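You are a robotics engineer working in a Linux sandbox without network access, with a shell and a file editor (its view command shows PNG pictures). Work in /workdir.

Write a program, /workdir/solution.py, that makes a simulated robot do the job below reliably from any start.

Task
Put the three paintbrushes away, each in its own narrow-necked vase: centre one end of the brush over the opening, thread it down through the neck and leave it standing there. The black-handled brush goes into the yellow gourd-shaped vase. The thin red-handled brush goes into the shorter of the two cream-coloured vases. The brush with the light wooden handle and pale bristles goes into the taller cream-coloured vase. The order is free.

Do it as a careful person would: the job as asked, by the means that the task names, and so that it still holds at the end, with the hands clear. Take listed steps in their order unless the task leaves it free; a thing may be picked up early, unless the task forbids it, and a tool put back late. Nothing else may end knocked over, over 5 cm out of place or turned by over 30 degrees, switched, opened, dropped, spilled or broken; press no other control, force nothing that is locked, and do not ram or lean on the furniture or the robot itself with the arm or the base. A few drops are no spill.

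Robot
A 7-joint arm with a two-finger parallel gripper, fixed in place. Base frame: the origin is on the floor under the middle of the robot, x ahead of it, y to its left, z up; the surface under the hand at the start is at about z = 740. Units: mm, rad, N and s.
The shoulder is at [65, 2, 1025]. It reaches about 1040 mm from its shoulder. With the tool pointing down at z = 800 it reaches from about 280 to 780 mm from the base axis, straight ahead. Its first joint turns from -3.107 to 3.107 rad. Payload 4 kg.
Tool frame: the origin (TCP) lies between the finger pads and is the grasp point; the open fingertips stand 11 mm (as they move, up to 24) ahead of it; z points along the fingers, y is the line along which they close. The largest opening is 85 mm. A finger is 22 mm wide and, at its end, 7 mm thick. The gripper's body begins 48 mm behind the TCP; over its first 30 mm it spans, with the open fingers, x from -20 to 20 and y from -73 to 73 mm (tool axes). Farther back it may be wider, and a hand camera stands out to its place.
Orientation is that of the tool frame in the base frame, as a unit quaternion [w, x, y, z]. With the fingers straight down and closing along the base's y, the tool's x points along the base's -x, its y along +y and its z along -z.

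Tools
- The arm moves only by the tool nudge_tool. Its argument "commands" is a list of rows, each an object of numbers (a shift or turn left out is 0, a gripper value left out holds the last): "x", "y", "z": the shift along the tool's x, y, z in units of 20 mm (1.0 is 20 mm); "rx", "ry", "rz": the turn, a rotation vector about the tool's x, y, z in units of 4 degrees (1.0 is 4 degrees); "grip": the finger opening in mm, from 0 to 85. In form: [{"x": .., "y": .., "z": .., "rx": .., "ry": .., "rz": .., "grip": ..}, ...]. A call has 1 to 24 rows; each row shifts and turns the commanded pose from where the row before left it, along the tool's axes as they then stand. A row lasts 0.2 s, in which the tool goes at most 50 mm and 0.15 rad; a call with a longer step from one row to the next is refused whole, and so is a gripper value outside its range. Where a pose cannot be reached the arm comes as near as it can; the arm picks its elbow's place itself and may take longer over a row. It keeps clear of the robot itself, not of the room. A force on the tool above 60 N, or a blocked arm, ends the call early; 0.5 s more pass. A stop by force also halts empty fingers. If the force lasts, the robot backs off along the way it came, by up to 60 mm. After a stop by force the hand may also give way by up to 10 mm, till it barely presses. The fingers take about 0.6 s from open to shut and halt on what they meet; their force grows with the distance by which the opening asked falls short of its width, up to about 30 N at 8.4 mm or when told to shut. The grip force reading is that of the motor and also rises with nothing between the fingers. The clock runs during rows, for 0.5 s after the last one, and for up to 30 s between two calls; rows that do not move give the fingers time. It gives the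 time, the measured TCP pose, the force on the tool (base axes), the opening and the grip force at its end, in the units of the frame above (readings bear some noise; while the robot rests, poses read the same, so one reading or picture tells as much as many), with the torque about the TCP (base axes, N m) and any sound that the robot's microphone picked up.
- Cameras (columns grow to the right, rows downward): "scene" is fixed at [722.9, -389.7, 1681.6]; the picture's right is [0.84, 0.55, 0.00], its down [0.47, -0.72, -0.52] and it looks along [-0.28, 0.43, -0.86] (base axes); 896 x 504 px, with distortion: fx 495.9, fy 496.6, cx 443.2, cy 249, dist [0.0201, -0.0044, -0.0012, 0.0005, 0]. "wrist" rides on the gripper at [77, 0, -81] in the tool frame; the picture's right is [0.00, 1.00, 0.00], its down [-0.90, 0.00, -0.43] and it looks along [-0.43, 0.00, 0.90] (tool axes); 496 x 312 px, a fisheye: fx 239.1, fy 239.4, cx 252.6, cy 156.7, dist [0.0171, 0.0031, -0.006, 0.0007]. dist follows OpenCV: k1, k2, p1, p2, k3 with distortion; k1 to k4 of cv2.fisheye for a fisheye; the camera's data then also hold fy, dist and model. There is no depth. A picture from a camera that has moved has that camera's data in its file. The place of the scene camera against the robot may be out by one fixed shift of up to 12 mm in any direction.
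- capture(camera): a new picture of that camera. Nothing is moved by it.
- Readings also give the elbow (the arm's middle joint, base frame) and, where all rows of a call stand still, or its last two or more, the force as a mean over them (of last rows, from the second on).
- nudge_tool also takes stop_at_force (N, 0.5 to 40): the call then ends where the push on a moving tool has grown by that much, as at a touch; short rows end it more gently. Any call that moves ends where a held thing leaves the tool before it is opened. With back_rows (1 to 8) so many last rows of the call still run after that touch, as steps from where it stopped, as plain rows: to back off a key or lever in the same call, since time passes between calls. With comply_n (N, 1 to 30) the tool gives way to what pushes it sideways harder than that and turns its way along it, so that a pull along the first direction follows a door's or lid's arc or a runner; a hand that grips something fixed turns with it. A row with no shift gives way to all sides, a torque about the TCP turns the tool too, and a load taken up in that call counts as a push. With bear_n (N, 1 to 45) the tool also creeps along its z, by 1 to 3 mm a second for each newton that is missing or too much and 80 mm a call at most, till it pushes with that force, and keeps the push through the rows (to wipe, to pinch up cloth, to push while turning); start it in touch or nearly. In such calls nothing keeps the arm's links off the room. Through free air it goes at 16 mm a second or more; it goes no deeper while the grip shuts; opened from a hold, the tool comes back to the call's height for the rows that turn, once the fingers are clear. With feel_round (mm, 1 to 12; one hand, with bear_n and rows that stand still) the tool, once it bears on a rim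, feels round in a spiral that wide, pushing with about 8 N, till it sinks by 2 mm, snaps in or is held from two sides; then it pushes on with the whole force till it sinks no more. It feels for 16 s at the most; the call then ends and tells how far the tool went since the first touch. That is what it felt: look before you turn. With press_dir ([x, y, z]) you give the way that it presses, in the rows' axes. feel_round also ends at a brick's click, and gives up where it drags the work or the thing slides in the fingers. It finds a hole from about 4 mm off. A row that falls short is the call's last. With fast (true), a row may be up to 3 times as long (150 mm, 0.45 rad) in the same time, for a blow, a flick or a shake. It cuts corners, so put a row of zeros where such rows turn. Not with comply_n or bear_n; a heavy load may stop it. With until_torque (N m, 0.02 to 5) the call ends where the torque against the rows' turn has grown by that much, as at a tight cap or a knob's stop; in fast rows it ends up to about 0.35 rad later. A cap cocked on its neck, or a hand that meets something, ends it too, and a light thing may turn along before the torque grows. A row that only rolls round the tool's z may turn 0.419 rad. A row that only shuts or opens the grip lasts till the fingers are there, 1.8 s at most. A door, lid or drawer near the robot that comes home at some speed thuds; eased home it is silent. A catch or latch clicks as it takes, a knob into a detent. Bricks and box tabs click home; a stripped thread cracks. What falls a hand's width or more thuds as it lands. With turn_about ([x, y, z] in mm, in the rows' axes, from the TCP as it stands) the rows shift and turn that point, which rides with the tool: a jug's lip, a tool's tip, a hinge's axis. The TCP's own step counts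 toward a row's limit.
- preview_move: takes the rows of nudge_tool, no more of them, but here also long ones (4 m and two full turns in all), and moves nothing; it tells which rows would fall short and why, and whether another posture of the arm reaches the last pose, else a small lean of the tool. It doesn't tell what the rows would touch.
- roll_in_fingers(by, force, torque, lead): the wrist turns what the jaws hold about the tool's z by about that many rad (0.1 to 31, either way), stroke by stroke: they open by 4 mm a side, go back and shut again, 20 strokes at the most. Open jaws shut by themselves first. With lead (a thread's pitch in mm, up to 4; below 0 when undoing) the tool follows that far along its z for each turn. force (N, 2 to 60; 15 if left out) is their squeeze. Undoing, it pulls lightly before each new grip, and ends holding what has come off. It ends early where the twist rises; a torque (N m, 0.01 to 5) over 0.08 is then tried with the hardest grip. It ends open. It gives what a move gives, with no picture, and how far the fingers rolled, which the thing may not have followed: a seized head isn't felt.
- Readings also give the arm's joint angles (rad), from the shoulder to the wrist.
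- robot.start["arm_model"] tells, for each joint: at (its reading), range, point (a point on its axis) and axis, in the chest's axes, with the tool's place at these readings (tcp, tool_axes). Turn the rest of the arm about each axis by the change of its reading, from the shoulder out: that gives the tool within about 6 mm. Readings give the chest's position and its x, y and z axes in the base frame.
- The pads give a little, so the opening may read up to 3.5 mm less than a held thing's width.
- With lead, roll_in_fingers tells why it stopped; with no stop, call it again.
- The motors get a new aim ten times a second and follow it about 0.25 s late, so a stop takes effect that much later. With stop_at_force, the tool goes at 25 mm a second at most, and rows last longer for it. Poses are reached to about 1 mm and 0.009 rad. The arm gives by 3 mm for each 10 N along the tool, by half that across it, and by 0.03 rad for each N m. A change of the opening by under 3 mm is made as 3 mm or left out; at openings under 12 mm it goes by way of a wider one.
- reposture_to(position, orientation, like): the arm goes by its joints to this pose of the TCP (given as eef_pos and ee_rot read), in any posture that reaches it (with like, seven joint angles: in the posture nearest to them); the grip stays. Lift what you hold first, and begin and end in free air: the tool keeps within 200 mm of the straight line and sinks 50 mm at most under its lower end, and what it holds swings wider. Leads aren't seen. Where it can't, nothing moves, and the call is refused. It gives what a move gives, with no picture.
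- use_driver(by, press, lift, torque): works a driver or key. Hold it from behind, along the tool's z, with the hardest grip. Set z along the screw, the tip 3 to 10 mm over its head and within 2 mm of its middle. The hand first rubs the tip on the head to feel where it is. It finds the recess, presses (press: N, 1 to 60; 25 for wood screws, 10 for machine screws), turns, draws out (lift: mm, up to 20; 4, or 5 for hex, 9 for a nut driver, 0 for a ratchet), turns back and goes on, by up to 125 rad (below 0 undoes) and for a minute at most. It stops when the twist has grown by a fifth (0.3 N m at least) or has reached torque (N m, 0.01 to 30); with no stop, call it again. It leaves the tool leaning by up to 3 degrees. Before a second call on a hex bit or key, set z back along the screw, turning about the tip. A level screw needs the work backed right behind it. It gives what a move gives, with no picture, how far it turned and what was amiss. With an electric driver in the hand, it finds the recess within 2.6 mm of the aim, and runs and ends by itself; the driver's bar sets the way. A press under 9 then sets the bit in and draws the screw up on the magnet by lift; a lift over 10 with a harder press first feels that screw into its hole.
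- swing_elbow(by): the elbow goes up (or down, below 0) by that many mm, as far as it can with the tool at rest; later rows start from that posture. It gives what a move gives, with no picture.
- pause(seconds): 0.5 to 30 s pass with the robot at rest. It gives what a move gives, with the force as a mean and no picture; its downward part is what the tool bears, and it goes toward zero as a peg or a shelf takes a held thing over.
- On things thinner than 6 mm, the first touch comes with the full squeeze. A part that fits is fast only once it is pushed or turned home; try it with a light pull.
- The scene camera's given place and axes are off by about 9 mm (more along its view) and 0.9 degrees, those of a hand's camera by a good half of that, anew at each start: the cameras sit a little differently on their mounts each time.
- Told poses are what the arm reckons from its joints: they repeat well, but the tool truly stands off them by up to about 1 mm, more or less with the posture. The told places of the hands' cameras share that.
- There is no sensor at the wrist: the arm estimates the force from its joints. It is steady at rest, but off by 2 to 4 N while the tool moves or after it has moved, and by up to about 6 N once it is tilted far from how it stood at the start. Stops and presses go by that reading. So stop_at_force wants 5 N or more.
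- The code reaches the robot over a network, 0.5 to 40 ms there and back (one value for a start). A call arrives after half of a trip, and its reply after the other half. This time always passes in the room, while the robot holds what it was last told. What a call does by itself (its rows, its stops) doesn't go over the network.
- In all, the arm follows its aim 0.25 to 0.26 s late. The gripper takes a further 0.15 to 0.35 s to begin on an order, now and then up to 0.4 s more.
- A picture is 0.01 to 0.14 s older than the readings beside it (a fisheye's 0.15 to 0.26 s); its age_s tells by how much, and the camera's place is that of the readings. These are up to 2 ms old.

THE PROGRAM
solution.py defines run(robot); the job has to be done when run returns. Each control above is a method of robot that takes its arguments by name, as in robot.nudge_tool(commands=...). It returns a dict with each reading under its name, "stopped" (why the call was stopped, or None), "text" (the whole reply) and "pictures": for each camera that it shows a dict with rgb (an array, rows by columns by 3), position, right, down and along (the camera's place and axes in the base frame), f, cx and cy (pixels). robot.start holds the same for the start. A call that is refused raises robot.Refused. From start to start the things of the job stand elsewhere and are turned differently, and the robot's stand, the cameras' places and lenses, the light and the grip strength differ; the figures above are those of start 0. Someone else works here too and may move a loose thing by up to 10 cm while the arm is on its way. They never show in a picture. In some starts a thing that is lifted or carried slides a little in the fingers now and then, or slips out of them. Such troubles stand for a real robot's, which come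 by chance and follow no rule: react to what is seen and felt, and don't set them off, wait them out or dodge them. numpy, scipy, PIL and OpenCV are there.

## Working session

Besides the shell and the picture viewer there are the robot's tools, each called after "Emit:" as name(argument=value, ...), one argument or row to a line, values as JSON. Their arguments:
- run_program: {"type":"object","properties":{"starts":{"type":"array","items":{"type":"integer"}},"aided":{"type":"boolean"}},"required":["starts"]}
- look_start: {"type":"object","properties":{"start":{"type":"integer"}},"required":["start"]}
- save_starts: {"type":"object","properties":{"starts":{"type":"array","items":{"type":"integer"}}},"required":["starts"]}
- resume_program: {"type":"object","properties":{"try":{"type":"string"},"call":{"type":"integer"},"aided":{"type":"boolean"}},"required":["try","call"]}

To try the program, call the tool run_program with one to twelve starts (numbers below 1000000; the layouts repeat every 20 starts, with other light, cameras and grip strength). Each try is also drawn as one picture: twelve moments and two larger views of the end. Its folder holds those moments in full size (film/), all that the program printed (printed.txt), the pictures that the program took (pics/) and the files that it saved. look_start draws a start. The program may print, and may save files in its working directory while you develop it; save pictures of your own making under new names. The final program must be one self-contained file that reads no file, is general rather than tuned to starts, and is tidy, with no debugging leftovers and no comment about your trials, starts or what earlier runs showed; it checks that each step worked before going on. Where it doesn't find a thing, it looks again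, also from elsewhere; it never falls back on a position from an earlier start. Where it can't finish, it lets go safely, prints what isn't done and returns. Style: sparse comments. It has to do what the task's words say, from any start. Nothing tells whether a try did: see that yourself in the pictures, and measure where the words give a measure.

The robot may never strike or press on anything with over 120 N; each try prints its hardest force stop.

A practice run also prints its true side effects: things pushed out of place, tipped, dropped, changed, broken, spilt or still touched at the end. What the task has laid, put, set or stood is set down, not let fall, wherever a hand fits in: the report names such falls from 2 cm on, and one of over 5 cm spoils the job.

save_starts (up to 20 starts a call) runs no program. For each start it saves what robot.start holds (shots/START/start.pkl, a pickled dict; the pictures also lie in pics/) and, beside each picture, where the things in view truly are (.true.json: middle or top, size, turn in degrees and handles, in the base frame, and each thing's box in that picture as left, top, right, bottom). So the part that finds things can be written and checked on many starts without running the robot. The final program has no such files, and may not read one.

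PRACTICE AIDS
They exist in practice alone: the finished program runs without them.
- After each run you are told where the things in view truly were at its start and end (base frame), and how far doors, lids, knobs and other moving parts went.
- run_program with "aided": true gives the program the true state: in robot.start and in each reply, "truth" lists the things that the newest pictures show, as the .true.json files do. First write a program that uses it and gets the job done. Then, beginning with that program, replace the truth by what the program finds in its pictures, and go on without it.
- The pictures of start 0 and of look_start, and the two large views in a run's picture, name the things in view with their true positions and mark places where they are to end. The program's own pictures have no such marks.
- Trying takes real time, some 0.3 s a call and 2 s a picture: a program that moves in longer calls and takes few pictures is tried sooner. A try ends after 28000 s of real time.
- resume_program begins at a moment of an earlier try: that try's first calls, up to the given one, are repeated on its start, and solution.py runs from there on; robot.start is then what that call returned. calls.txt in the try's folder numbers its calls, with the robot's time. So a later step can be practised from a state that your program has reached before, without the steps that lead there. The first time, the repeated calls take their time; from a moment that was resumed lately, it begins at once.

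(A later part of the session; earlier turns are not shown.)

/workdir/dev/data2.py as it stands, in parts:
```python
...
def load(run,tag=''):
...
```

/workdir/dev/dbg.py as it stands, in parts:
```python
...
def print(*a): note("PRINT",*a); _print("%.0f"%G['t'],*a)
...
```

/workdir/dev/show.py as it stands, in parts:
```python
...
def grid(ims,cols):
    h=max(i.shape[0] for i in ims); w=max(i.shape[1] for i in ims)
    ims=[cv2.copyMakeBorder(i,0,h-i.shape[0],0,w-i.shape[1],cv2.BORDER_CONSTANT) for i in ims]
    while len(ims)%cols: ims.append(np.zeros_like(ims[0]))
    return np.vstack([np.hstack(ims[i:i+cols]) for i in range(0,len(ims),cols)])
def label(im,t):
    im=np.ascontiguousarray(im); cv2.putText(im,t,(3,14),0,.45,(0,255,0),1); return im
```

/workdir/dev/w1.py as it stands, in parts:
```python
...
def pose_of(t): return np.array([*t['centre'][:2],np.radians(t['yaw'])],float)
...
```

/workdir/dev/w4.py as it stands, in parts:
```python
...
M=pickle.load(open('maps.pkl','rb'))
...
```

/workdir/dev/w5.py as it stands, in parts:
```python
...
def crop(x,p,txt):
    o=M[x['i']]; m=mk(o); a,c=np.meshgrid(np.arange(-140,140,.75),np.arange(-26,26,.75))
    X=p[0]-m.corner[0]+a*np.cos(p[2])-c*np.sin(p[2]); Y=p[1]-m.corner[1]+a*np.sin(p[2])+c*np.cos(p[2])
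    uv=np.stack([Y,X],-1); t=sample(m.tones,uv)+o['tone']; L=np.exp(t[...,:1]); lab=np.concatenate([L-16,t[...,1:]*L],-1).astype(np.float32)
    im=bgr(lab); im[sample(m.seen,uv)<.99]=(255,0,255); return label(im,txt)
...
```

Emit:
run_program(
  starts=[52,53,54,55,56,57,58,59,60,61,62,63],
  aided=true,
)

```text
start 52: the program ran to its end; ended at 254 s after 174 calls; force stops 0; side effects: none; picture: runs/012_start52/film.png
truly, at the start (base frame, mm): black engobe brush middle [423.0, 270.0, 746.0], turned 105.0 degrees; gourd vase middle [534.0, 42.0, 815.0], turned 49.0 degrees; slatted pine stand middle [2027.0, -815.0, 617.0], turned -90.0 degrees; art brush middle [411.0, -167.0, 744.0], turned 158.0 degrees; bone-dry bud vase middle [618.0, -131.0, 797.0], turned 38.0 degrees; slip brush middle [353.0, 231.0, 746.0], turned 81.0 degrees; oatmeal glazed vase middle [604.0, 233.0, 815.0], turned 26.0 degrees
truly, at the end (base frame, mm): black engobe brush middle [538.0, 40.0, 840.0], turned -28.0 degrees; gourd vase middle [534.0, 42.0, 815.0], turned 49.0 degrees; slatted pine stand middle [2027.0, -815.0, 617.0], turned -90.0 degrees; art brush middle [613.0, -142.0, 858.0], turned -114.0 degrees; bone-dry bud vase middle [618.0, -131.0, 797.0], turned 38.0 degrees; slip brush middle [605.0, 224.0, 846.0], turned -85.0 degrees; oatmeal glazed vase middle [604.0, 233.0, 815.0], turned 26.0 degrees

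start 53: the program ran to its end; ended at 295 s after 195 calls; force stops 0; side effects: none; picture: runs/012_start53/film.png
truly, at the start (base frame, mm): black engobe brush middle [402.0, 75.0, 746.0], turned 40.0 degrees; gourd vase middle [619.0, 101.0, 815.0], turned -68.0 degrees; slatted pine stand middle [2027.0, -815.0, 617.0], turned -90.0 degrees; art brush middle [487.0, -182.0, 744.0], turned -178.0 degrees; bone-dry bud vase middle [699.0, -54.0, 798.0], turned -123.0 degrees; slip brush middle [404.0, 276.0, 746.0], turned -21.0 degrees; oatmeal glazed vase middle [582.0, 231.0, 815.0], turned -148.0 degrees
truly, at the end (base frame, mm): black engobe brush middle [618.0, 96.0, 840.0], turned -114.0 degrees; gourd vase middle [619.0, 101.0, 815.0], turned -68.0 degrees; slatted pine stand middle [2027.0, -815.0, 617.0], turned -90.0 degrees; art brush middle [692.0, -64.0, 855.0], turned -126.0 degrees; bone-dry bud vase middle [699.0, -54.0, 798.0], turned -123.0 degrees; slip brush middle [575.0, 238.0, 846.0], turned 141.0 degrees; oatmeal glazed vase middle [582.0, 231.0, 815.0], turned -148.0 degrees; slip jar middle [879.0, 33.0, 806.0], turned -92.0 degrees

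start 54: the program ran to its end; ended at 419 s after 290 calls; force stops 0; side effects: none; picture: runs/012_start54/film.png
truly, at the start (base frame, mm): black engobe brush middle [557.0, 281.0, 746.0], turned 90.0 degrees; gourd vase middle [664.0, 100.0, 815.0], turned 139.0 degrees; slatted pine stand middle [2027.0, -765.0, 617.0], turned -90.0 degrees; art brush middle [417.0, 6.0, 744.0], turned -154.0 degrees; bone-dry bud vase middle [451.0, -121.0, 797.0], turned 156.0 degrees; slip brush middle [482.0, 509.0, 746.0], turned -160.0 degrees; oatmeal glazed vase middle [638.0, 228.0, 815.0], turned -78.0 degrees
truly, at the end (base frame, mm): black engobe brush middle [660.0, 102.0, 840.0], turned 160.0 degrees; gourd vase middle [664.0, 100.0, 815.0], turned 139.0 degrees; slatted pine stand middle [2027.0, -765.0, 617.0], turned -90.0 degrees; art brush middle [455.0, -110.0, 858.0], turned 66.0 degrees; bone-dry bud vase middle [451.0, -121.0, 797.0], turned 156.0 degrees; slip brush middle [632.0, 235.0, 846.0], turned 130.0 degrees; oatmeal glazed vase middle [638.0, 228.0, 815.0], turned -78.0 degrees; wire scoring tool middle [623.0, 459.0, 746.0], turned -86.0 degrees; large clay slab middle [778.0, 505.0, 756.0], turned -85.0 degrees; wooden spoon middle [662.0, 600.0, 747.0], turned -89.0 degrees
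69 red brush: the fingers did not shut on it
277 wooden brush: it slid in the fingers
310 wooden brush: it slid in the fingers
336 wooden brush: it slid in the fingers

start 55: the program ran to its end; ended at 347 s after 216 calls; force stops 0; side effects: none; picture: runs/012_start55/film.png
truly, at the start (base frame, mm): black engobe brush middle [402.0, 173.0, 746.0], turned -105.0 degrees; gourd vase middle [633.0, 133.0, 815.0], turned 79.0 degrees; slatted pine stand middle [2027.0, -815.0, 617.0], turned -90.0 degrees; art brush middle [469.0, -75.0, 744.0], turned 0.0 degrees; bone-dry bud vase middle [556.0, 13.0, 797.0], turned -126.0 degrees; slip brush middle [468.0, 457.0, 746.0], turned 110.0 degrees; oatmeal glazed vase middle [534.0, 210.0, 815.0], turned -89.0 degrees
truly, at the end (base frame, mm): black engobe brush middle [629.0, 135.0, 840.0], turned 158.0 degrees; gourd vase middle [633.0, 133.0, 815.0], turned 79.0 degrees; slatted pine stand middle [2027.0, -815.0, 617.0], turned -90.0 degrees; art brush middle [557.0, 25.0, 858.0], turned 79.0 degrees; bone-dry bud vase middle [556.0, 13.0, 797.0], turned -126.0 degrees; slip brush middle [542.0, 203.0, 846.0], turned -51.0 degrees; oatmeal glazed vase middle [534.0, 210.0, 815.0], turned -89.0 degrees; wire scoring tool middle [623.0, 409.0, 746.0], turned -86.0 degrees
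259 wooden brush: it slipped out of the fingers

start 56: the program ran to its end; ended at 500 s after 338 calls; force stops 0; side effects: none; picture: runs/012_start56/film.png
truly, at the start (base frame, mm): black engobe brush middle [440.0, 281.0, 746.0], turned -116.0 degrees; gourd vase middle [494.0, -68.0, 815.0], turned 65.0 degrees; slatted pine stand middle [2027.0, -865.0, 617.0], turned -90.0 degrees; art brush middle [357.0, -170.0, 744.0], turned 76.0 degrees; bone-dry bud vase middle [625.0, 45.0, 797.0], turned 152.0 degrees; slip brush middle [557.0, 311.0, 746.0], turned -78.0 degrees; oatmeal glazed vase middle [488.0, 129.0, 815.0], turned 10.0 degrees
truly, at the end (base frame, mm): black engobe brush middle [470.0, 237.0, 746.0], turned -106.0 degrees; gourd vase middle [494.0, -68.0, 815.0], turned 65.0 degrees; art brush middle [623.0, 57.0, 857.0], turned 95.0 degrees; bone-dry bud vase middle [625.0, 45.0, 797.0], turned 152.0 degrees; slip brush middle [494.0, 133.0, 846.0], turned 20.0 degrees; oatmeal glazed vase middle [488.0, 129.0, 815.0], turned 10.0 degrees; wire scoring tool middle [623.0, 359.0, 746.0], turned -86.0 degrees
60 black brush: the fingers did not shut on it
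272 red brush: its tip does not show
336 red brush: its tip does not show
500 Not done: the black brush is not in the gourd vase.

start 57: the program ran to its end; ended at 265 s after 175 calls; force stops 0; side effects: none; picture: runs/012_start57/film.png
truly, at the start (base frame, mm): black engobe brush middle [351.0, 131.0, 746.0], turned 97.0 degrees; gourd vase middle [598.0, 130.0, 815.0], turned -15.0 degrees; slatted pine stand middle [2027.0, -815.0, 617.0], turned -90.0 degrees; art brush middle [600.0, -2.0, 744.0], turned 171.0 degrees; bone-dry bud vase middle [640.0, -174.0, 797.0], turned 159.0 degrees; slip brush middle [454.0, 377.0, 746.0], turned -92.0 degrees; oatmeal glazed vase middle [597.0, 267.0, 815.0], turned 65.0 degrees
truly, at the end (base frame, mm): black engobe brush middle [598.0, 125.0, 840.0], turned -89.0 degrees; gourd vase middle [598.0, 130.0, 815.0], turned -15.0 degrees; art brush middle [634.0, -183.0, 855.0], turned -126.0 degrees; bone-dry bud vase middle [640.0, -174.0, 797.0], turned 159.0 degrees; slip brush middle [590.0, 273.0, 846.0], turned 137.0 degrees; oatmeal glazed vase middle [597.0, 267.0, 815.0], turned 65.0 degrees; wire scoring tool middle [623.0, 409.0, 746.0], turned -86.0 degrees

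start 58: the program ran to its end; ended at 256 s after 172 calls; force stops 0; side effects: none; picture: runs/012_start58/film.png
truly, at the start (base frame, mm): black engobe brush middle [344.0, 112.0, 746.0], turned 137.0 degrees; gourd vase middle [619.0, 3.0, 815.0], turned 132.0 degrees; slatted pine stand middle [1977.0, -865.0, 617.0], turned -90.0 degrees; art brush middle [444.0, -74.0, 744.0], turned -17.0 degrees; bone-dry bud vase middle [406.0, -218.0, 797.0], turned -78.0 degrees; slip brush middle [359.0, 463.0, 746.0], turned -122.0 degrees; oatmeal glazed vase middle [523.0, 141.0, 815.0], turned 115.0 degrees
truly, at the end (base frame, mm): black engobe brush middle [618.0, -2.0, 840.0], turned -104.0 degrees; gourd vase middle [619.0, 3.0, 815.0], turned 132.0 degrees; slatted pine stand middle [1977.0, -865.0, 617.0], turned -90.0 degrees; art brush middle [411.0, -208.0, 858.0], turned 55.0 degrees; bone-dry bud vase middle [406.0, -218.0, 797.0], turned -78.0 degrees; slip brush middle [523.0, 131.0, 846.0], turned -97.0 degrees; oatmeal glazed vase middle [523.0, 141.0, 815.0], turned 115.0 degrees
truly, parts that move: right table drawer slides from 0 (shut) to 320 (open) mm: 0 at the start, 0 to 0 on the way, 0 at the end

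start 59: the program ran to its end; ended at 266 s after 168 calls; force stops 0; side effects: none; picture: runs/012_start59/film.png
truly, at the start (base frame, mm): black engobe brush middle [470.0, 48.0, 746.0], turned -131.0 degrees; gourd vase middle [456.0, 225.0, 815.0], turned 1.0 degrees; slatted pine stand middle [2027.0, -815.0, 617.0], turned -90.0 degrees; art brush middle [357.0, 92.0, 744.0], turned 98.0 degrees; bone-dry bud vase middle [537.0, -156.0, 797.0], turned 21.0 degrees; slip brush middle [375.0, 495.0, 746.0], turned -111.0 degrees; oatmeal glazed vase middle [703.0, 251.0, 815.0], turned 67.0 degrees
truly, at the end (base frame, mm): black engobe brush middle [453.0, 229.0, 840.0], turned 143.0 degrees; gourd vase middle [456.0, 225.0, 815.0], turned 1.0 degrees; slatted pine stand middle [2027.0, -815.0, 617.0], turned -90.0 degrees; art brush middle [539.0, -144.0, 858.0], turned 78.0 degrees; bone-dry bud vase middle [537.0, -156.0, 797.0], turned 21.0 degrees; slip brush middle [702.0, 241.0, 846.0], turned -92.0 degrees; oatmeal glazed vase middle [703.0, 251.0, 815.0], turned 67.0 degrees; wire scoring tool middle [623.0, 409.0, 746.0], turned -86.0 degrees

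start 60: the program ran to its end; ended at 541 s after 376 calls; force stops 0; side effects: none; picture: runs/012_start60/film.png
truly, at the start (base frame, mm): black engobe brush middle [479.0, 369.0, 746.0], turned 70.0 degrees; gourd vase middle [633.0, 104.0, 815.0], turned -32.0 degrees; slatted pine stand middle [2077.0, -815.0, 617.0], turned -90.0 degrees; art brush middle [693.0, -97.0, 744.0], turned 43.0 degrees; bone-dry bud vase middle [528.0, -152.0, 797.0], turned 154.0 degrees; slip brush middle [566.0, 394.0, 746.0], turned 85.0 degrees; oatmeal glazed vase middle [663.0, 259.0, 815.0], turned 86.0 degrees
truly, at the end (base frame, mm): black engobe brush middle [629.0, 106.0, 840.0], turned 147.0 degrees; gourd vase middle [633.0, 104.0, 815.0], turned -32.0 degrees; slatted pine stand middle [2077.0, -815.0, 617.0], turned -90.0 degrees; art brush middle [521.0, -162.0, 858.0], turned -125.0 degrees; bone-dry bud vase middle [528.0, -152.0, 797.0], turned 154.0 degrees; slip brush middle [659.0, 251.0, 846.0], turned -120.0 degrees; oatmeal glazed vase middle [663.0, 259.0, 815.0], turned 86.0 degrees; wire scoring tool middle [673.0, 409.0, 746.0], turned -86.0 degrees
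243 wooden brush: it slid in the fingers
267 wooden brush: it slid in the fingers
397 black brush: it slid in the fingers
424 black brush: it slid in the fingers
452 black brush: it slid in the fingers

start 61: the program ran to its end; ended at 324 s after 222 calls; force stops 0; side effects: none; picture: runs/012_start61/film.png
truly, at the start (base frame, mm): black engobe brush middle [455.0, 180.0, 746.0], turned 3.0 degrees; gourd vase middle [705.0, -5.0, 815.0], turned -154.0 degrees; slatted pine stand middle [2027.0, -815.0, 617.0], turned -90.0 degrees; art brush middle [488.0, 40.0, 744.0], turned 45.0 degrees; bone-dry bud vase middle [388.0, -152.0, 797.0], turned 88.0 degrees; slip brush middle [486.0, 576.0, 746.0], turned 127.0 degrees; oatmeal glazed vase middle [707.0, 274.0, 815.0], turned -145.0 degrees
truly, at the end (base frame, mm): black engobe brush middle [699.0, -6.0, 841.0], turned 180.0 degrees; gourd vase middle [705.0, -5.0, 815.0], turned -154.0 degrees; slatted pine stand middle [2027.0, -815.0, 617.0], turned -90.0 degrees; art brush middle [389.0, -140.0, 858.0], turned 82.0 degrees; bone-dry bud vase middle [388.0, -152.0, 797.0], turned 88.0 degrees; slip brush middle [706.0, 264.0, 846.0], turned -91.0 degrees; oatmeal glazed vase middle [707.0, 274.0, 815.0], turned -145.0 degrees; wire scoring tool middle [623.0, 409.0, 746.0], turned -86.0 degrees
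287 wooden brush: it slid in the fingers

start 62: the program ran to its end; ended at 324 s after 211 calls; force stops 0; side effects: none; picture: runs/012_start62/film.png
truly, at the start (base frame, mm): black engobe brush middle [473.0, 279.0, 746.0], turned -168.0 degrees; gourd vase middle [566.0, 181.0, 815.0], turned -46.0 degrees; slatted pine stand middle [2027.0, -865.0, 617.0], turned -90.0 degrees; art brush middle [341.0, -98.0, 744.0], turned -86.0 degrees; bone-dry bud vase middle [642.0, -209.0, 797.0], turned 121.0 degrees; slip brush middle [496.0, 449.0, 746.0], turned -128.0 degrees; oatmeal glazed vase middle [518.0, 66.0, 815.0], turned 172.0 degrees; wire scoring tool middle [623.0, 359.0, 746.0], turned -86.0 degrees
truly, at the end (base frame, mm): black engobe brush middle [566.0, 176.0, 840.0], turned -81.0 degrees; gourd vase middle [566.0, 181.0, 815.0], turned -46.0 degrees; art brush middle [644.0, -198.0, 858.0], turned 77.0 degrees; bone-dry bud vase middle [642.0, -209.0, 797.0], turned 121.0 degrees; slip brush middle [512.0, 71.0, 846.0], turned 142.0 degrees; oatmeal glazed vase middle [518.0, 66.0, 815.0], turned 172.0 degrees; slip jar middle [879.0, -17.0, 806.0], turned -92.0 degrees; smooth glass jar middle [1010.0, -187.0, 803.0], turned -106.0 degrees
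62 black brush: the fingers did not shut on it
106 black brush: the fingers did not shut on it

start 63: the program ran to its end; ended at 347 s after 216 calls; force stops 0; side effects: none; picture: runs/012_start63/film.png
truly, at the start (base frame, mm): black engobe brush middle [424.0, 97.0, 746.0], turned 166.0 degrees; gourd vase middle [633.0, 26.0, 815.0], turned 32.0 degrees; slatted pine stand middle [1977.0, -815.0, 617.0], turned -90.0 degrees; art brush middle [428.0, -67.0, 744.0], turned -70.0 degrees; bone-dry bud vase middle [613.0, -174.0, 797.0], turned 134.0 degrees; slip brush middle [453.0, 272.0, 746.0], turned 124.0 degrees; oatmeal glazed vase middle [590.0, 195.0, 815.0], turned 152.0 degrees
truly, at the end (base frame, mm): black engobe brush middle [629.0, 26.0, 840.0], turned 177.0 degrees; gourd vase middle [633.0, 26.0, 815.0], turned 32.0 degrees; slatted pine stand middle [1977.0, -815.0, 617.0], turned -90.0 degrees; art brush middle [610.0, -163.0, 858.0], turned 104.0 degrees; bone-dry bud vase middle [613.0, -174.0, 797.0], turned 134.0 degrees; slip brush middle [588.0, 185.0, 846.0], turned -107.0 degrees; oatmeal glazed vase middle [590.0, 195.0, 815.0], turned 152.0 degrees; slip jar middle [829.0, 33.0, 806.0], turned -92.0 degrees; wire scoring tool middle [573.0, 409.0, 746.0], turned -86.0 degrees
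64 red brush: the fingers did not shut on it
```

```bash
cd /workdir/runs && cat 012_start56/notes.txt | cut -c1-220
```

```text
  34.4 vase gourd vase [494.3 -67.2] [0.3 0.8]
  34.4 vase short cream vase [625.9  46.8] [0.9 1.8]
  34.4 vase tall cream vase [488.6 130.4] [0.6 1.4]
  34.4 find red brush (641, 1081) 0.75 [1.  0.3 0.6] next 0.36
  34.4 find wooden brush (641, 1081) 0.82 [ 0.7 -0.8  1.1] next 0.34
  34.4 find black brush (641, 1081) 0.52 [-1.   0.2 -0.1] next 0.22
  34.4 mount [-7.9 -0.9  1.6 -0.1  0.   0.4]
  34.4 ===== black brush
  42.5 find black brush (461, 461) 0.57 [-1.2 -0.5 -0.7] next 0.18
  45.8 hover black brush (152, 1, 22) [ 0.5  0.2  0.1  2.1 -0.5  0.7 -2.1]
  52.9 moved black brush [440.0, 281.0, 746.0] [470.0, 237.0, 746.0] -106.0 178
  52.9 lower True [-1.  -0.3 -0.5]
  57.0 stop stopped in row 11: the force on the tool changed by as much as was asked; the commanded pose now lies on the r [413.5, 228.0, 765.5] [-1.4, -0.5, 0.7]
  59.0 shut 0.0
  60.1 PRINT black brush: the fingers did not shut on it
  68.4 find black brush (461, 461) 0.27 [ 0.3 -9.9  7.6] next 0.18
  68.4 MISFOUND black brush
  72.3 find black brush (461, 461) 0.26 [  0.3 -10.    7.6] next 0.19
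  72.3 MISFOUND black brush
  76.6 find black brush (461, 461) 0.29 [ -0.8 -10.    7.3] next 0.19
  76.6 MISFOUND black brush
 117.8 find red brush (641, 1081) 0.78 [1.4 0.4 0.6] next 0.35
 117.8 find wooden brush (641, 1081) 0.81 [ 0.6 -0.5  1.4] next 0.36
 117.8 find black brush (641, 1081) 0.25 [-1.5 -9.7  8.3] next 0.21
 117.8 MISFOUND black brush
 143.4 find red brush (641, 1081) 0.72 [2.2 0.1 0.1] next 0.34
 143.4 find wooden brush (641, 1081) 0.77 [ 1.8 -1.6  1.1] next 0.43
 143.4 find black brush (641, 1081) 0.29 [ -1.4   9.9 -10.4] next 0.21
 143.4 MISFOUND black brush
 143.4 end black brush [-24. 305. -69.] 178
 143.4 ===== wooden brush
 149.4 find wooden brush (461, 461) 0.79 [-0.5 -0.1  1. ] next 0.33
 155.7 hover wooden brush (158, 1, 22) [ 0.2  0.7 -0.1  1.3 -0.3  1.2 -1.5]
 162.4 lower True [ 0.   0.5 -0.6]
 167.0 stop stopped in row 12: the force on the tool changed by as much as was asked; the commanded pose now lies on the r [570.8, 251.7, 764.9] [-1.0, 0.6, 1.4]
 169.0 shut 18.0
 173.1 picked wooden brush 18.0
 176.6 vase tall cream vase [488.2 130.3] [0.2 1.3]
 188.3 tip 65.2 clear 1.0 angle 20.0 was 22.2 skew -0.015 true 20.2 
 188.3 follow 0.71 0.61 1.5
 191.7 lower True [ 0.2 -0.5  0.5]
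 192.7 mouth tall cream vase 1.56
 192.7 follow 0.97 0.92 -1.5
 196.1 lower True [-1.2 -0.4 -0.9]
 199.4 lower True [-1.1  0.2  0.9]
 201.8 moved wooden brush [489.0, 131.0, 846.0] [494.0, 133.0, 846.0] 20.0 89
 201.8 vase tall cream vase [488.2 130.3] [0.2 1.3]
 210.2 change tall cream vase 0.40 (array([0.2, 0.2]), np.float64(0.600554419238675))
 210.2 end wooden brush [ 6.  4. 31.] 89
 210.2 ===== red brush
 215.5 find red brush (461, 461) 0.79 [ 2.4  1.1 -0.4] next 0.37
 225.5 hover red brush (132, 1, 22) [-0.3  0.2 -0.2  2.  -2.6 -1.  -2. ]
 232.4 lower True [-0.3  0.5 -0.3]
 236.5 stop stopped in row 10: the force on the tool changed by as much as was asked; the commanded pose now lies on the r [362.5, -145.8, 765.7] [0.7, 2.1, 0.9]
 238.3 shut 9.2
 242.4 picked red brush 9.2
 245.4 refused reposture_to it found no way there; nothing moved
 257.4 vase short cream vase [625.5  46.3] [0.5 1.3]
 271.8 tip 29.2 clear 0.0 angle 22.4 was 21.9 skew 0.003 true 21.9 HIDDEN
 271.8 follow 0.98 0.77 2.0
 271.8 PRINT red brush: its tip does not show
 285.4 lower True [ 0.4  0.1 -0.2]
 288.2 laid {'red brush': array([440. , 380. ,   4.7])}
 293.7 find red brush (461, 461) 0.73 [ 1.  -0.7 -0.4] next 0.32
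 296.6 hover red brush (132, 1, 22) [ 0.5  0.4 -0.   1.7 -0.4  0.9 -1.9]
 303.4 lower True [ 0.5 -0.7  0.4]
 308.0 stop stopped in row 12: the force on the tool changed by as much as was asked; the commanded pose now lies on the r [440.0, 358.1, 765.5] [-1.5, -0.7, 1.7]
 309.8 shut 9.2
 315.3 picked red brush 9.2
 321.5 vase short cream vase [625.5  46.2] [0.5 1.2]
 335.7 tip 25.7 clear 0.0 angle 24.8 was 21.9 skew 0.000 true 21.9 HIDDEN
 335.7 follow 0.47 0.47 -0.5
 335.7 PRINT red brush: its tip does not show
 348.9 lower True [-0.3 -0.6  0.1]
 351.8 laid {'red brush': array([440. , 380. ,   4.7])}
 357.1 find red brush (461, 461) 0.76 [ 2.  -0.4  0.3] next 0.16
 360.0 hover red brush (132, 1, 22) [ 0.5  0.4 -0.1  1.7 -0.4  0.9 -1.9]
 366.8 lower True [-0.6 -0.2 -0.6]
 371.1 stop stopped in row 12: the force on the tool changed by as much as was asked; the commanded pose now lies on the r [439.0, 356.1, 765.8] [-0.3, 0.3, 1.5]
 373.3 shut 9.2
 379.1 picked red brush 9.2
 385.3 vase short cream vase [625.7  46.2] [0.7 1.2]
 399.8 tip 28.0 clear 0.0 angle 23.6 was 22.2 skew 0.000 true 22.2 HIDDEN
 399.8 follow 0.66 0.66 0.0
 399.8 follow 0.66 0.66 0.0
 403.2 lower True [ 0.3  0.1 -0.3]
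 404.2 mouth short cream vase 1.71
 404.2 follow 0.99 0.98 -0.2
 406.9 lower True [ 0.4 -0.1 -0.8]
 409.6 lower True [-0.2  0.1  2.9]
 412.8 vase short cream vase [625.7  46.2] [0.7 1.2]
 422.9 change short cream vase 0.40 (array([-0.3, -0.1]), np.float64(0.5744934078837097))
 422.9 end red brush [-2. 12. 60.] 99
 422.9 ===== black brush
 460.0 find black brush (641, 1081) 0.25 [-2.3  8.8 -8.9] next 0.23
 460.0 MISFOUND black brush
 486.2 find black brush (641, 1081) 0.29 [ -0.5  12.8 -13.7] next 0.20
 486.2 MISFOUND black brush
 491.8 find black brush (461, 461) 0.28 [-1.4 -9.7  8. ] next 0.18
 491.8 MISFOUND black brush
 495.5 find black brush (461, 461) 0.27 [-2.4 -9.5  7.4] next 0.21
 495.5 MISFOUND black brush
 499.9 find black brush (461, 461) 0.28 [-2.3 -9.8  7.7] next 0.26
 499.9 MISFOUND black brush
 499.9 end black brush [-24. 305. -69.] 178
 499.9 PRINT Not done: the black brush is not in the gourd vase.
```

```bash
cd /workdir/runs && grep -c MISFOUND 012*/notes.txt; for s in 54 60; do echo == $s; grep -E "tip|follow|PRINT|shut|moved|=====" 012_start$s/notes.txt | cut -c1-200; done
```

```text
012_start52/notes.txt:0
012_start53/notes.txt:0
012_start54/notes.txt:0
012_start55/notes.txt:0
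012_start56/notes.txt:10
012_start57/notes.txt:0
012_start58/notes.txt:0
012_start59/notes.txt:0
012_start60/notes.txt:0
012_start61/notes.txt:0
012_start62/notes.txt:0
012_start63/notes.txt:0
== 54
  42.2 ===== red brush
  61.0 moved red brush [417.0, 6.0, 744.0] [490.0, 3.0, 744.0] -150.0 0
  67.4 shut 0.0
  68.7 PRINT red brush: the fingers did not shut on it
 100.6 shut 9.2
 120.7 tip 34.0 clear 1.0 angle 21.6 was 22.0 skew 0.000 true 22.0 
 120.7 follow 0.95 0.94 -0.2
 125.2 follow 0.99 0.97 -0.5
 143.9 ===== black brush
 170.4 shut 12.0
 194.2 tip 68.3 clear 1.0 angle 20.8 was 21.9 skew -0.009 true 21.9 
 194.2 follow 0.74 0.43 7.2
 198.7 follow 0.95 0.95 0.0
 218.2 ===== wooden brush
 244.1 shut 18.1
 257.6 refused reposture_to it found no way there; nothing moved
 257.6 refused reposture_to it found no way there; nothing moved
 271.4 tip 74.8 clear 1.0 angle 19.2 was 21.8 skew -0.006 true 19.8 
 271.4 follow 0.51 0.50 -0.2
 275.9 follow 0.97 0.54 -4.0
 277.3 PRINT wooden brush: it slid in the fingers
 277.3 refused reposture_to it found no way there; nothing moved
 304.2 tip 79.8 clear 1.0 angle 19.2 was 19.2 skew -0.003 true 20.2 
 304.2 follow 0.81 0.73 -1.0
 308.9 follow 0.68 0.26 -15.0
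 310.2 PRINT wooden brush: it slid in the fingers
 330.2 tip 77.1 clear 1.0 angle 19.2 was 19.2 skew -0.003 true 20.2 
 330.2 follow 0.79 0.70 -1.0
 334.6 follow 0.67 0.29 -15.0
 336.1 PRINT wooden brush: it slid in the fingers
 374.2 shut 18.1
 395.0 tip 77.1 clear 1.0 angle 19.2 was 22.2 skew -0.006 true 20.2 
 395.0 follow 0.48 0.15 -15.0
 399.6 follow 0.96 0.83 -1.2
== 60
  44.2 ===== red brush
  68.3 shut 9.2
 113.6 shut 9.2
 134.5 tip 28.4 clear 1.0 angle 22.4 was 22.0 skew -0.003 true 22.0 
 134.5 follow 0.89 0.88 -0.5
 139.7 follow 0.93 0.93 0.0
 156.5 ===== wooden brush
 177.4 shut 11.5
 216.9 shut 18.0
 236.9 tip 60.2 clear 1.0 angle 19.6 was 22.0 skew 0.006 true 20.0 
 236.9 follow 0.74 0.69 -0.8
 241.5 follow 0.80 0.39 -6.8
 242.9 PRINT wooden brush: it slid in the fingers
 260.4 tip 59.5 clear 1.0 angle 20.0 was 19.6 skew 0.006 true 20.6 
 260.4 follow 0.69 0.69 0.2
 265.2 follow 0.76 0.51 4.8
 267.4 PRINT wooden brush: it slid in the fingers
 285.2 tip 60.4 clear 1.0 angle 19.6 was 20.0 skew 0.006 true 20.0 
 285.2 follow 0.74 0.71 -0.5
 290.4 follow 0.65 0.52 -7.8
 308.5 ===== black brush
 328.6 shut 11.2
 369.8 shut 12.4
 390.9 tip 54.7 clear 1.0 angle 20.0 was 21.9 skew -0.006 true 20.9 
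 390.9 follow 0.65 0.62 0.8
 395.5 follow 0.87 0.38 -6.8
 397.1 PRINT black brush: it slid in the fingers
 417.7 tip 51.0 clear 1.0 angle 20.0 was 20.0 skew -0.003 true 21.0 
 417.7 follow 0.64 0.56 1.5
 422.6 follow 0.78 0.43 -7.0
 424.1 PRINT black brush: it slid in the fingers
 445.5 tip 50.4 clear 1.0 angle 20.0 was 20.0 skew 0.000 true 21.0 
 445.5 follow 0.72 0.55 1.2
 449.9 follow 0.78 0.50 -9.2
 451.5 PRINT black brush: it slid in the fingers
 493.6 shut 12.1
 516.9 tip 58.5 clear 1.0 angle 19.2 was 21.9 skew 0.009 true 20.9 
 516.9 follow 0.61 0.59 0.8
 521.7 follow 0.73 0.51 -4.5
```

```bash
cd /workdir/dev && cat data2.py; cat w1.py; cat w4.py; cat w5.py; cat show.py
```

```text
import glob,os,pickle,time
from show import grid,label
np.set_printoptions(precision=2,suppress=True,linewidth=200)
def load(run,tag=''):
    out=[]
    for l in pickle.load(open(f'/workdir/runs/{run}/log2.pkl','rb')):
        if tag not in l['tag']: continue
        pic=dict(l['pic']); pic['rgb']=cv2.imdecode(pic['rgb'],1); h=None
        if l['held']:
            h=Held.__new__(Held); h.__dict__.update(l['held']); h.grasp=Grasp(*h.grasp)
        v=View(pic,l['p'],l['R'],l['width'],l['mount'],h.spheres() if h else ()); v.rgb=pic['rgb']; v.held=h; v.l=l; v.tag=l['tag']; v.truth=l['truth']; out.append(v)
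    return out
def runs(pat): return sorted(os.path.basename(os.path.dirname(p)) for p in glob.glob(f'/workdir/runs/{pat}/log2.pkl'))
def bgr(lab): return (np.clip(cv2.cvtColor(lab,cv2.COLOR_Lab2BGR),0,1)*255).astype(np.uint8)
def err(t,p):
    a=np.radians(t['yaw']); d=p[:2]-t['centre'][:2]; return np.array([d@heading(a)[:2],d@heading(a+np.pi/2)[:2],(np.degrees(p[2]-a)+180)%360-180])
# builds maps (merged / single) and mines candidates
exec(open('all.py').read()); exec(open('data2.py').read())
import sys,multiprocessing as mp
def obst(l):
    j=Job.__new__(Job); j.filled=l['filled']; j.vases={}; j.unseen={}; j.plan=Planner.__new__(Planner); j.plan.obstacles={}; j.plan.far_side=765
    for n,xy in l['vases'].items(): j.note_vase(n,xy)
    return j.plan.obstacles
def cases(run):
    A=load(run); V=[v for v in A if 'get_bearings' in v.tag]; nxt=A[len(V)].l
    for v in V: v.mount=nxt['mount']
    tone=table_tone(V)
    T={}
    for v in V: T.update(v.truth)
    yield 'survey',V,CORNER,SIZE,tone,obst(nxt),T,list(BRUSHES)
    groups=[]; prev=False
    for v in A[len(V):]:
        cur=v.tag.endswith('survey/look')
        if cur and (not prev or len(groups[-1])==8): groups.append([])
        if cur: groups[-1].append(v)
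        prev=cur
    for g in groups[:2]:
        if len(g)>4: yield 'survey',g,CORNER,SIZE,tone,obst(g[-1].l),g[-1].truth,list(BRUSHES)
    for n in BRUSHES:
        if n not in T: continue
        c=np.array(T[n]['centre'][:2],float); v=min(V,key=lambda v:np.linalg.norm(v.eye[:2]-c))
        if not any('locate' in v.tag for v in A): yield 'single',[v],c-230,(460,460),tone,obst(nxt),T,[n]
    k=0
    for v in A:
        if v.tag.endswith('seek_brush/look') or v.tag.endswith('locate/inspect/look'):
            k+=1
            if k<14 and v.eye[2]-TABLE<340: yield 'close',[v],v.eye[:2]-230,(460,460),tone,obst(v.l),v.truth,[v.l['name']]
def on_table(t): return t is not None and 735<t['centre'][2]<760
def pose_of(t): return np.array([*t['centre'][:2],np.radians(t['yaw'])],float)
def maps(run):
    out=[]
    for kind,V,corner,size,tone,ob,T,names in cases(run):
        m=TableMap(V,corner,size,tone,ob); m.tones=m.tones.astype(np.float16); m.seen=m.seen.astype(np.uint8)
        out.append(dict(run=run,kind=kind,time=V[0].l['time'],m=m.__dict__,T=T,names=names,tone=tone))
    return out
if __name__=='__main__':
    R=[r for p in sys.argv[1:] for r in runs(p)]
    with mp.Pool(2) as P_: out=sum(P_.map(maps,R),[])
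    pickle.dump(out,open('maps.pkl','wb')); print(len(out),sum(o['kind']=='survey' for o in out))
exec(open('w1.py').read().split("if __name__")[0])
M=pickle.load(open('maps.pkl','rb'))
def mk(o):
    m=TableMap.__new__(TableMap); m.__dict__.update(o['m']); m.tones=m.tones.astype(np.float32); m.seen=m.seen.astype(np.float32); return m
def mine(i):
    o=M[i]; m=mk(o); T=o['T']; out=[]
    for n in o['names']:
        m.find(n,{k:pose_of(T[k]) for k in list(BRUSHES)[:list(BRUSHES).index(n)] if on_table(T.get(k))}); t=T.get(n); lying=on_table(t)
        if lying and not(np.all(pose_of(t)[:2]>m.corner+60) and np.all(pose_of(t)[:2]<m.corner+m.seen.shape-60)): lying=False
        pos=None
        if lying:
            s,p=m.refine(n,pose_of(t)); pos=(s,p,err(t,p),any(np.abs(err(t,g[1])).max()<8 for g in m.dbg))
        neg=sorted([g for g in m.dbg if not on_table(t) or np.abs(err(t,g[1])).max()>15],key=lambda g:-g[0])
        out.append(dict(i=i,run=o['run'],kind=o['kind'],name=n,time=o['time'],pos=pos,ps=pos and m.strips(n,pos[1][None]),neg=[(g[0],g[1],err(t,g[1]) if on_table(t) else np.full(3,999)) for g in neg],ns=m.strips(n,np.array([g[1] for g in neg])) if neg else None))
    return out
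def overlap(e): return abs(e[1])<25 and abs(e[0])<130
if __name__=='__main__':
    with mp.Pool(2) as P_: out=sum(P_.map(mine,range(len(M))),[])
    pickle.dump(out,open('mined.pkl','wb'))
    for n in BRUSHES:
        for kind in ('survey','single','close'):
            o=[x for x in out if x['name']==n and x['kind']==kind]
            if not o: continue
            ps=np.sort([x['pos'][0] for x in o if x['pos']]); ns=-np.sort([-max([g[0] for g in x['neg'] if not overlap(g[2])],default=0) for x in o])
            e=np.abs([x['pos'][2] for x in o if x['pos']])
            print(n,kind,len(ps),'pos',ps[:6],np.median(ps).round(2),'neg',ns[:5],'missed',sum(not x['pos'][3] for x in o if x['pos']),'beaten',sum(x['neg'][0][0]>x['pos'][0] for x in o if x['pos'] and x['neg']),'err',np.percentile(e,95,0))
src=open('w4.py').read(); exec(src[:src.rindex("if __name__")])
out=pickle.load(open('mined.pkl','rb'))
def crop(x,p,txt):
    o=M[x['i']]; m=mk(o); a,c=np.meshgrid(np.arange(-140,140,.75),np.arange(-26,26,.75))
    X=p[0]-m.corner[0]+a*np.cos(p[2])-c*np.sin(p[2]); Y=p[1]-m.corner[1]+a*np.sin(p[2])+c*np.cos(p[2])
    uv=np.stack([Y,X],-1); t=sample(m.tones,uv)+o['tone']; L=np.exp(t[...,:1]); lab=np.concatenate([L-16,t[...,1:]*L],-1).astype(np.float32)
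    im=bgr(lab); im[sample(m.seen,uv)<.99]=(255,0,255); return label(im,txt)
cols=[]
for n in BRUSHES:
    o=[x for x in out if x['name']==n]
    ps=sorted([x for x in o if x['pos']],key=lambda x:x['pos'][0])[:8]
    ns=sorted([(g[0],k,g[1],x) for k,x in enumerate(o) for g in [g for g in x['neg'] if not overlap(g[2])][:1]],key=lambda z:-z[0])[:8]
    cols.append(np.vstack([crop(x,x['pos'][1],f"+{x['pos'][0]:.2f} {x['run'][-2:]} {x['kind']} {x['time']:.0f}") for x in ps]+[crop(x,p,f"-{s:.2f} {x['run'][-2:]} {x['kind']} {p[:2].round()}") for s,_,p,x in ns]))
cv2.imwrite('x.png',np.hstack(cols))
import pickle,cv2,numpy as np,sys
def grid(ims,cols):
    h=max(i.shape[0] for i in ims); w=max(i.shape[1] for i in ims)
    ims=[cv2.copyMakeBorder(i,0,h-i.shape[0],0,w-i.shape[1],cv2.BORDER_CONSTANT) for i in ims]
    while len(ims)%cols: ims.append(np.zeros_like(ims[0]))
    return np.vstack([np.hstack(ims[i:i+cols]) for i in range(0,len(ims),cols)])
def label(im,t):
    im=np.ascontiguousarray(im); cv2.putText(im,t,(3,14),0,.45,(0,255,0),1); return im
```

```bash
cd /workdir/dev && cat > y1.py <<'E'
exec(open('all.py').read()); exec(open('data2.py').read())
A=load('012_start56')
V=[v for v in A if 60<v.l['time']<80]
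ims=[label(cv2.resize(v.rgb[...,::-1][60:260,120:390],None,fx=2,fy=2,interpolation=cv2.INTER_CUBIC),'%.0f'%v.l['time']) for v in V]
cv2.imwrite('x.png',grid(ims,3))
E
python y1.py
```

```text
(no output)
```

View /workdir/dev/x.png

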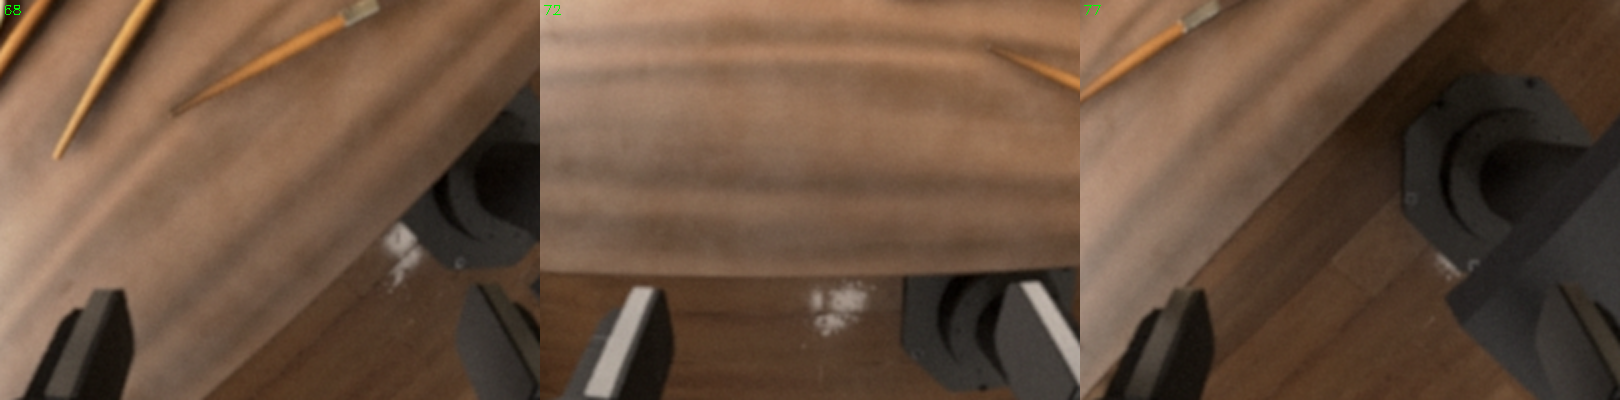

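```bash
cd /workdir/dev && cat > y1.py <<'E'
exec(open('all.py').read()); exec(open('data2.py').read())
A=load('012_start56')
V=[v for v in A if 40<v.l['time']<80]
ims=[label(cv2.resize(v.rgb[...,::-1][0:180,60:420],None,fx=2.2,fy=2.2,interpolation=cv2.INTER_CUBIC),'%.0f'%v.l['time']) for v in V]
cv2.imwrite('x.png',grid(ims,2))
E
python y1.py
```

```text
(no output)
```

View /workdir/dev/x.png

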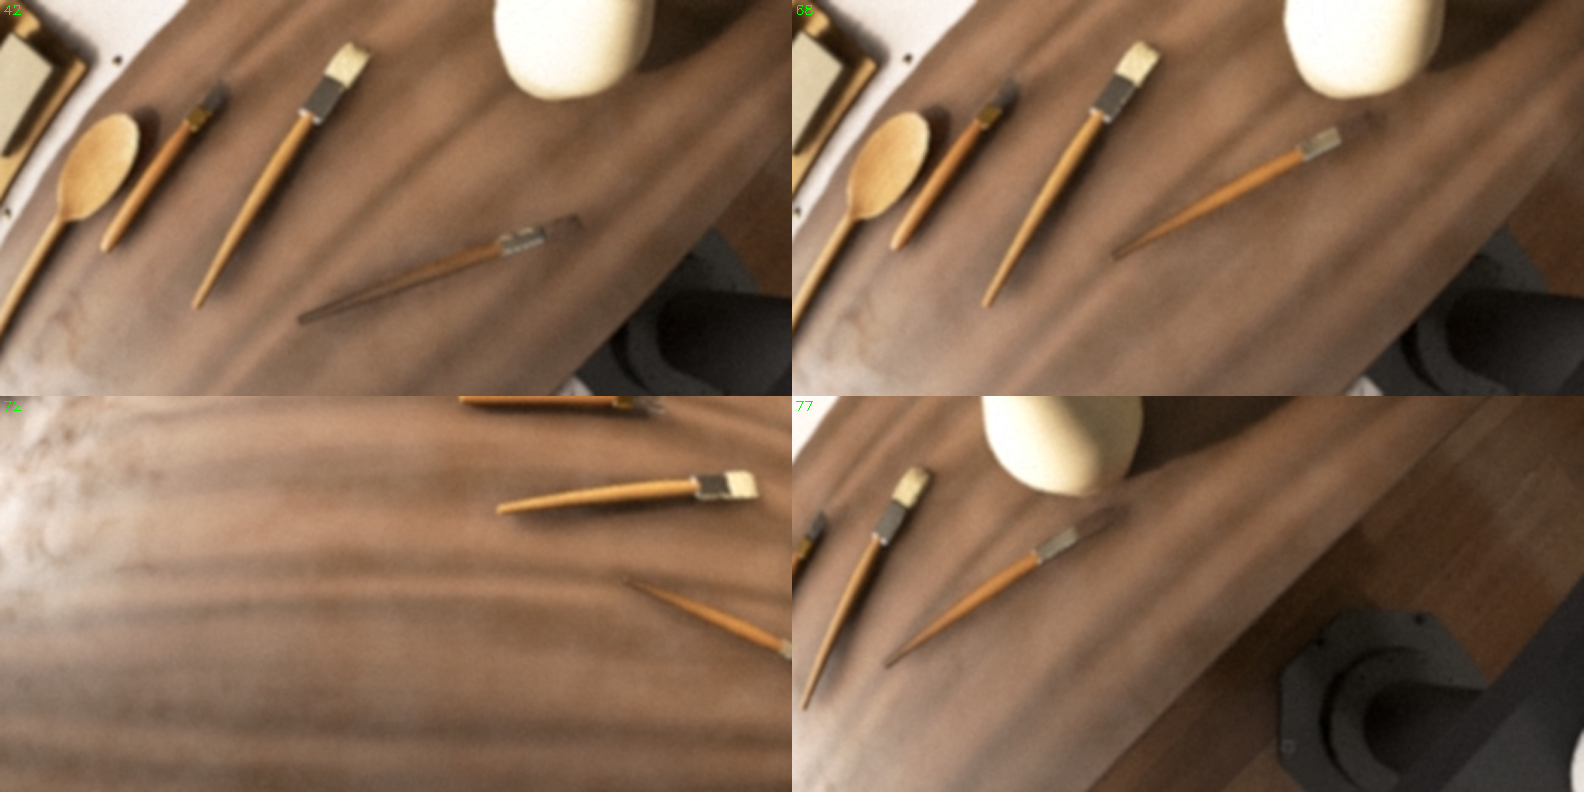

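```bash
cd /workdir/dev && time python w1.py '00[5-9]*' '01*' && time python w4.py && python w5.py
```

```text
404 77
red brush survey 58 pos [0.46 0.46 0.53 0.54 0.54 0.55] 0.73 neg [0.18 0.18 0.18 0.18 0.18] missed 0 beaten 1 err [4.   3.17 1.15]
red brush single 14 pos [0.42 0.58 0.61 0.63 0.64 0.71] 0.72 neg [0.18 0.16 0.16 0.16 0.15] missed 0 beaten 1 err [3.35 3.33 0.96]
red brush close 67 pos [0.45 0.56 0.6  0.61 0.63 0.66] 0.73 neg [0.19 0.18 0.17 0.17 0.16] missed 0 beaten 0 err [4.   2.76 1.43]
wooden brush survey 57 pos [0.6  0.63 0.63 0.63 0.68 0.68] 0.78 neg [0.52 0.52 0.43 0.42 0.39] missed 0 beaten 0 err [3.   4.54 2.01]
wooden brush single 14 pos [0.6  0.71 0.73 0.73 0.74 0.74] 0.75 neg [0.37 0.36 0.36 0.34 0.34] missed 0 beaten 0 err [3.35 2.92 2.11]
wooden brush close 92 pos [0.48 0.5  0.53 0.56 0.56 0.57] 0.77 neg [0.43 0.41 0.4  0.39 0.38] missed 0 beaten 0 err [2.46 2.1  2.01]
black brush survey 59 pos [0.25 0.3  0.35 0.39 0.39 0.4 ] 0.48 neg [0.3  0.3  0.29 0.29 0.28] missed 3 beaten 0 err [2.03 4.54 4.67]
black brush single 14 pos [0.32 0.44 0.47 0.47 0.48 0.52] 0.55 neg [0.29 0.27 0.25 0.24 0.22] missed 0 beaten 0 err [3.08 4.13 6.22]
black brush close 86 pos [0.08 0.19 0.19 0.21 0.23 0.23] 0.5 neg [0.31 0.29 0.29 0.28 0.28] missed 8 beaten 6 err [2.98 3.77 3.44]
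real	0m43.003s
user	1m12.961s
sys	0m7.185s

real	1m16.114s
user	2m26.709s
sys	0m2.307s
```

```bash
cd /workdir/dev && cat > y2.py <<'E'
src=open('w5.py').read(); exec(src[:src.index("cols=[]")])
o=[x for x in out if x['name']=='black brush' and x['pos']]
seen=set(); ims=[]
for x in sorted(o,key=lambda x:x['pos'][0]):
    t=M[x['i']]['T']['black brush']; key=(x['run'],round(t['centre'][0]/10))
    if key in seen: continue
    seen.add(key)
    ims.append(crop(x,pose_of(t),f"{x['pos'][0]:.2f} {x['run'][:3]}/{x['run'][-2:]} {x['kind']} {x['time']:.0f} tilt {t['tilt']} y{t['yaw']:.0f}"))
print(len(ims))
cv2.imwrite('x.png',grid(ims[:64],4))
E
python y2.py
```

```text
73
```

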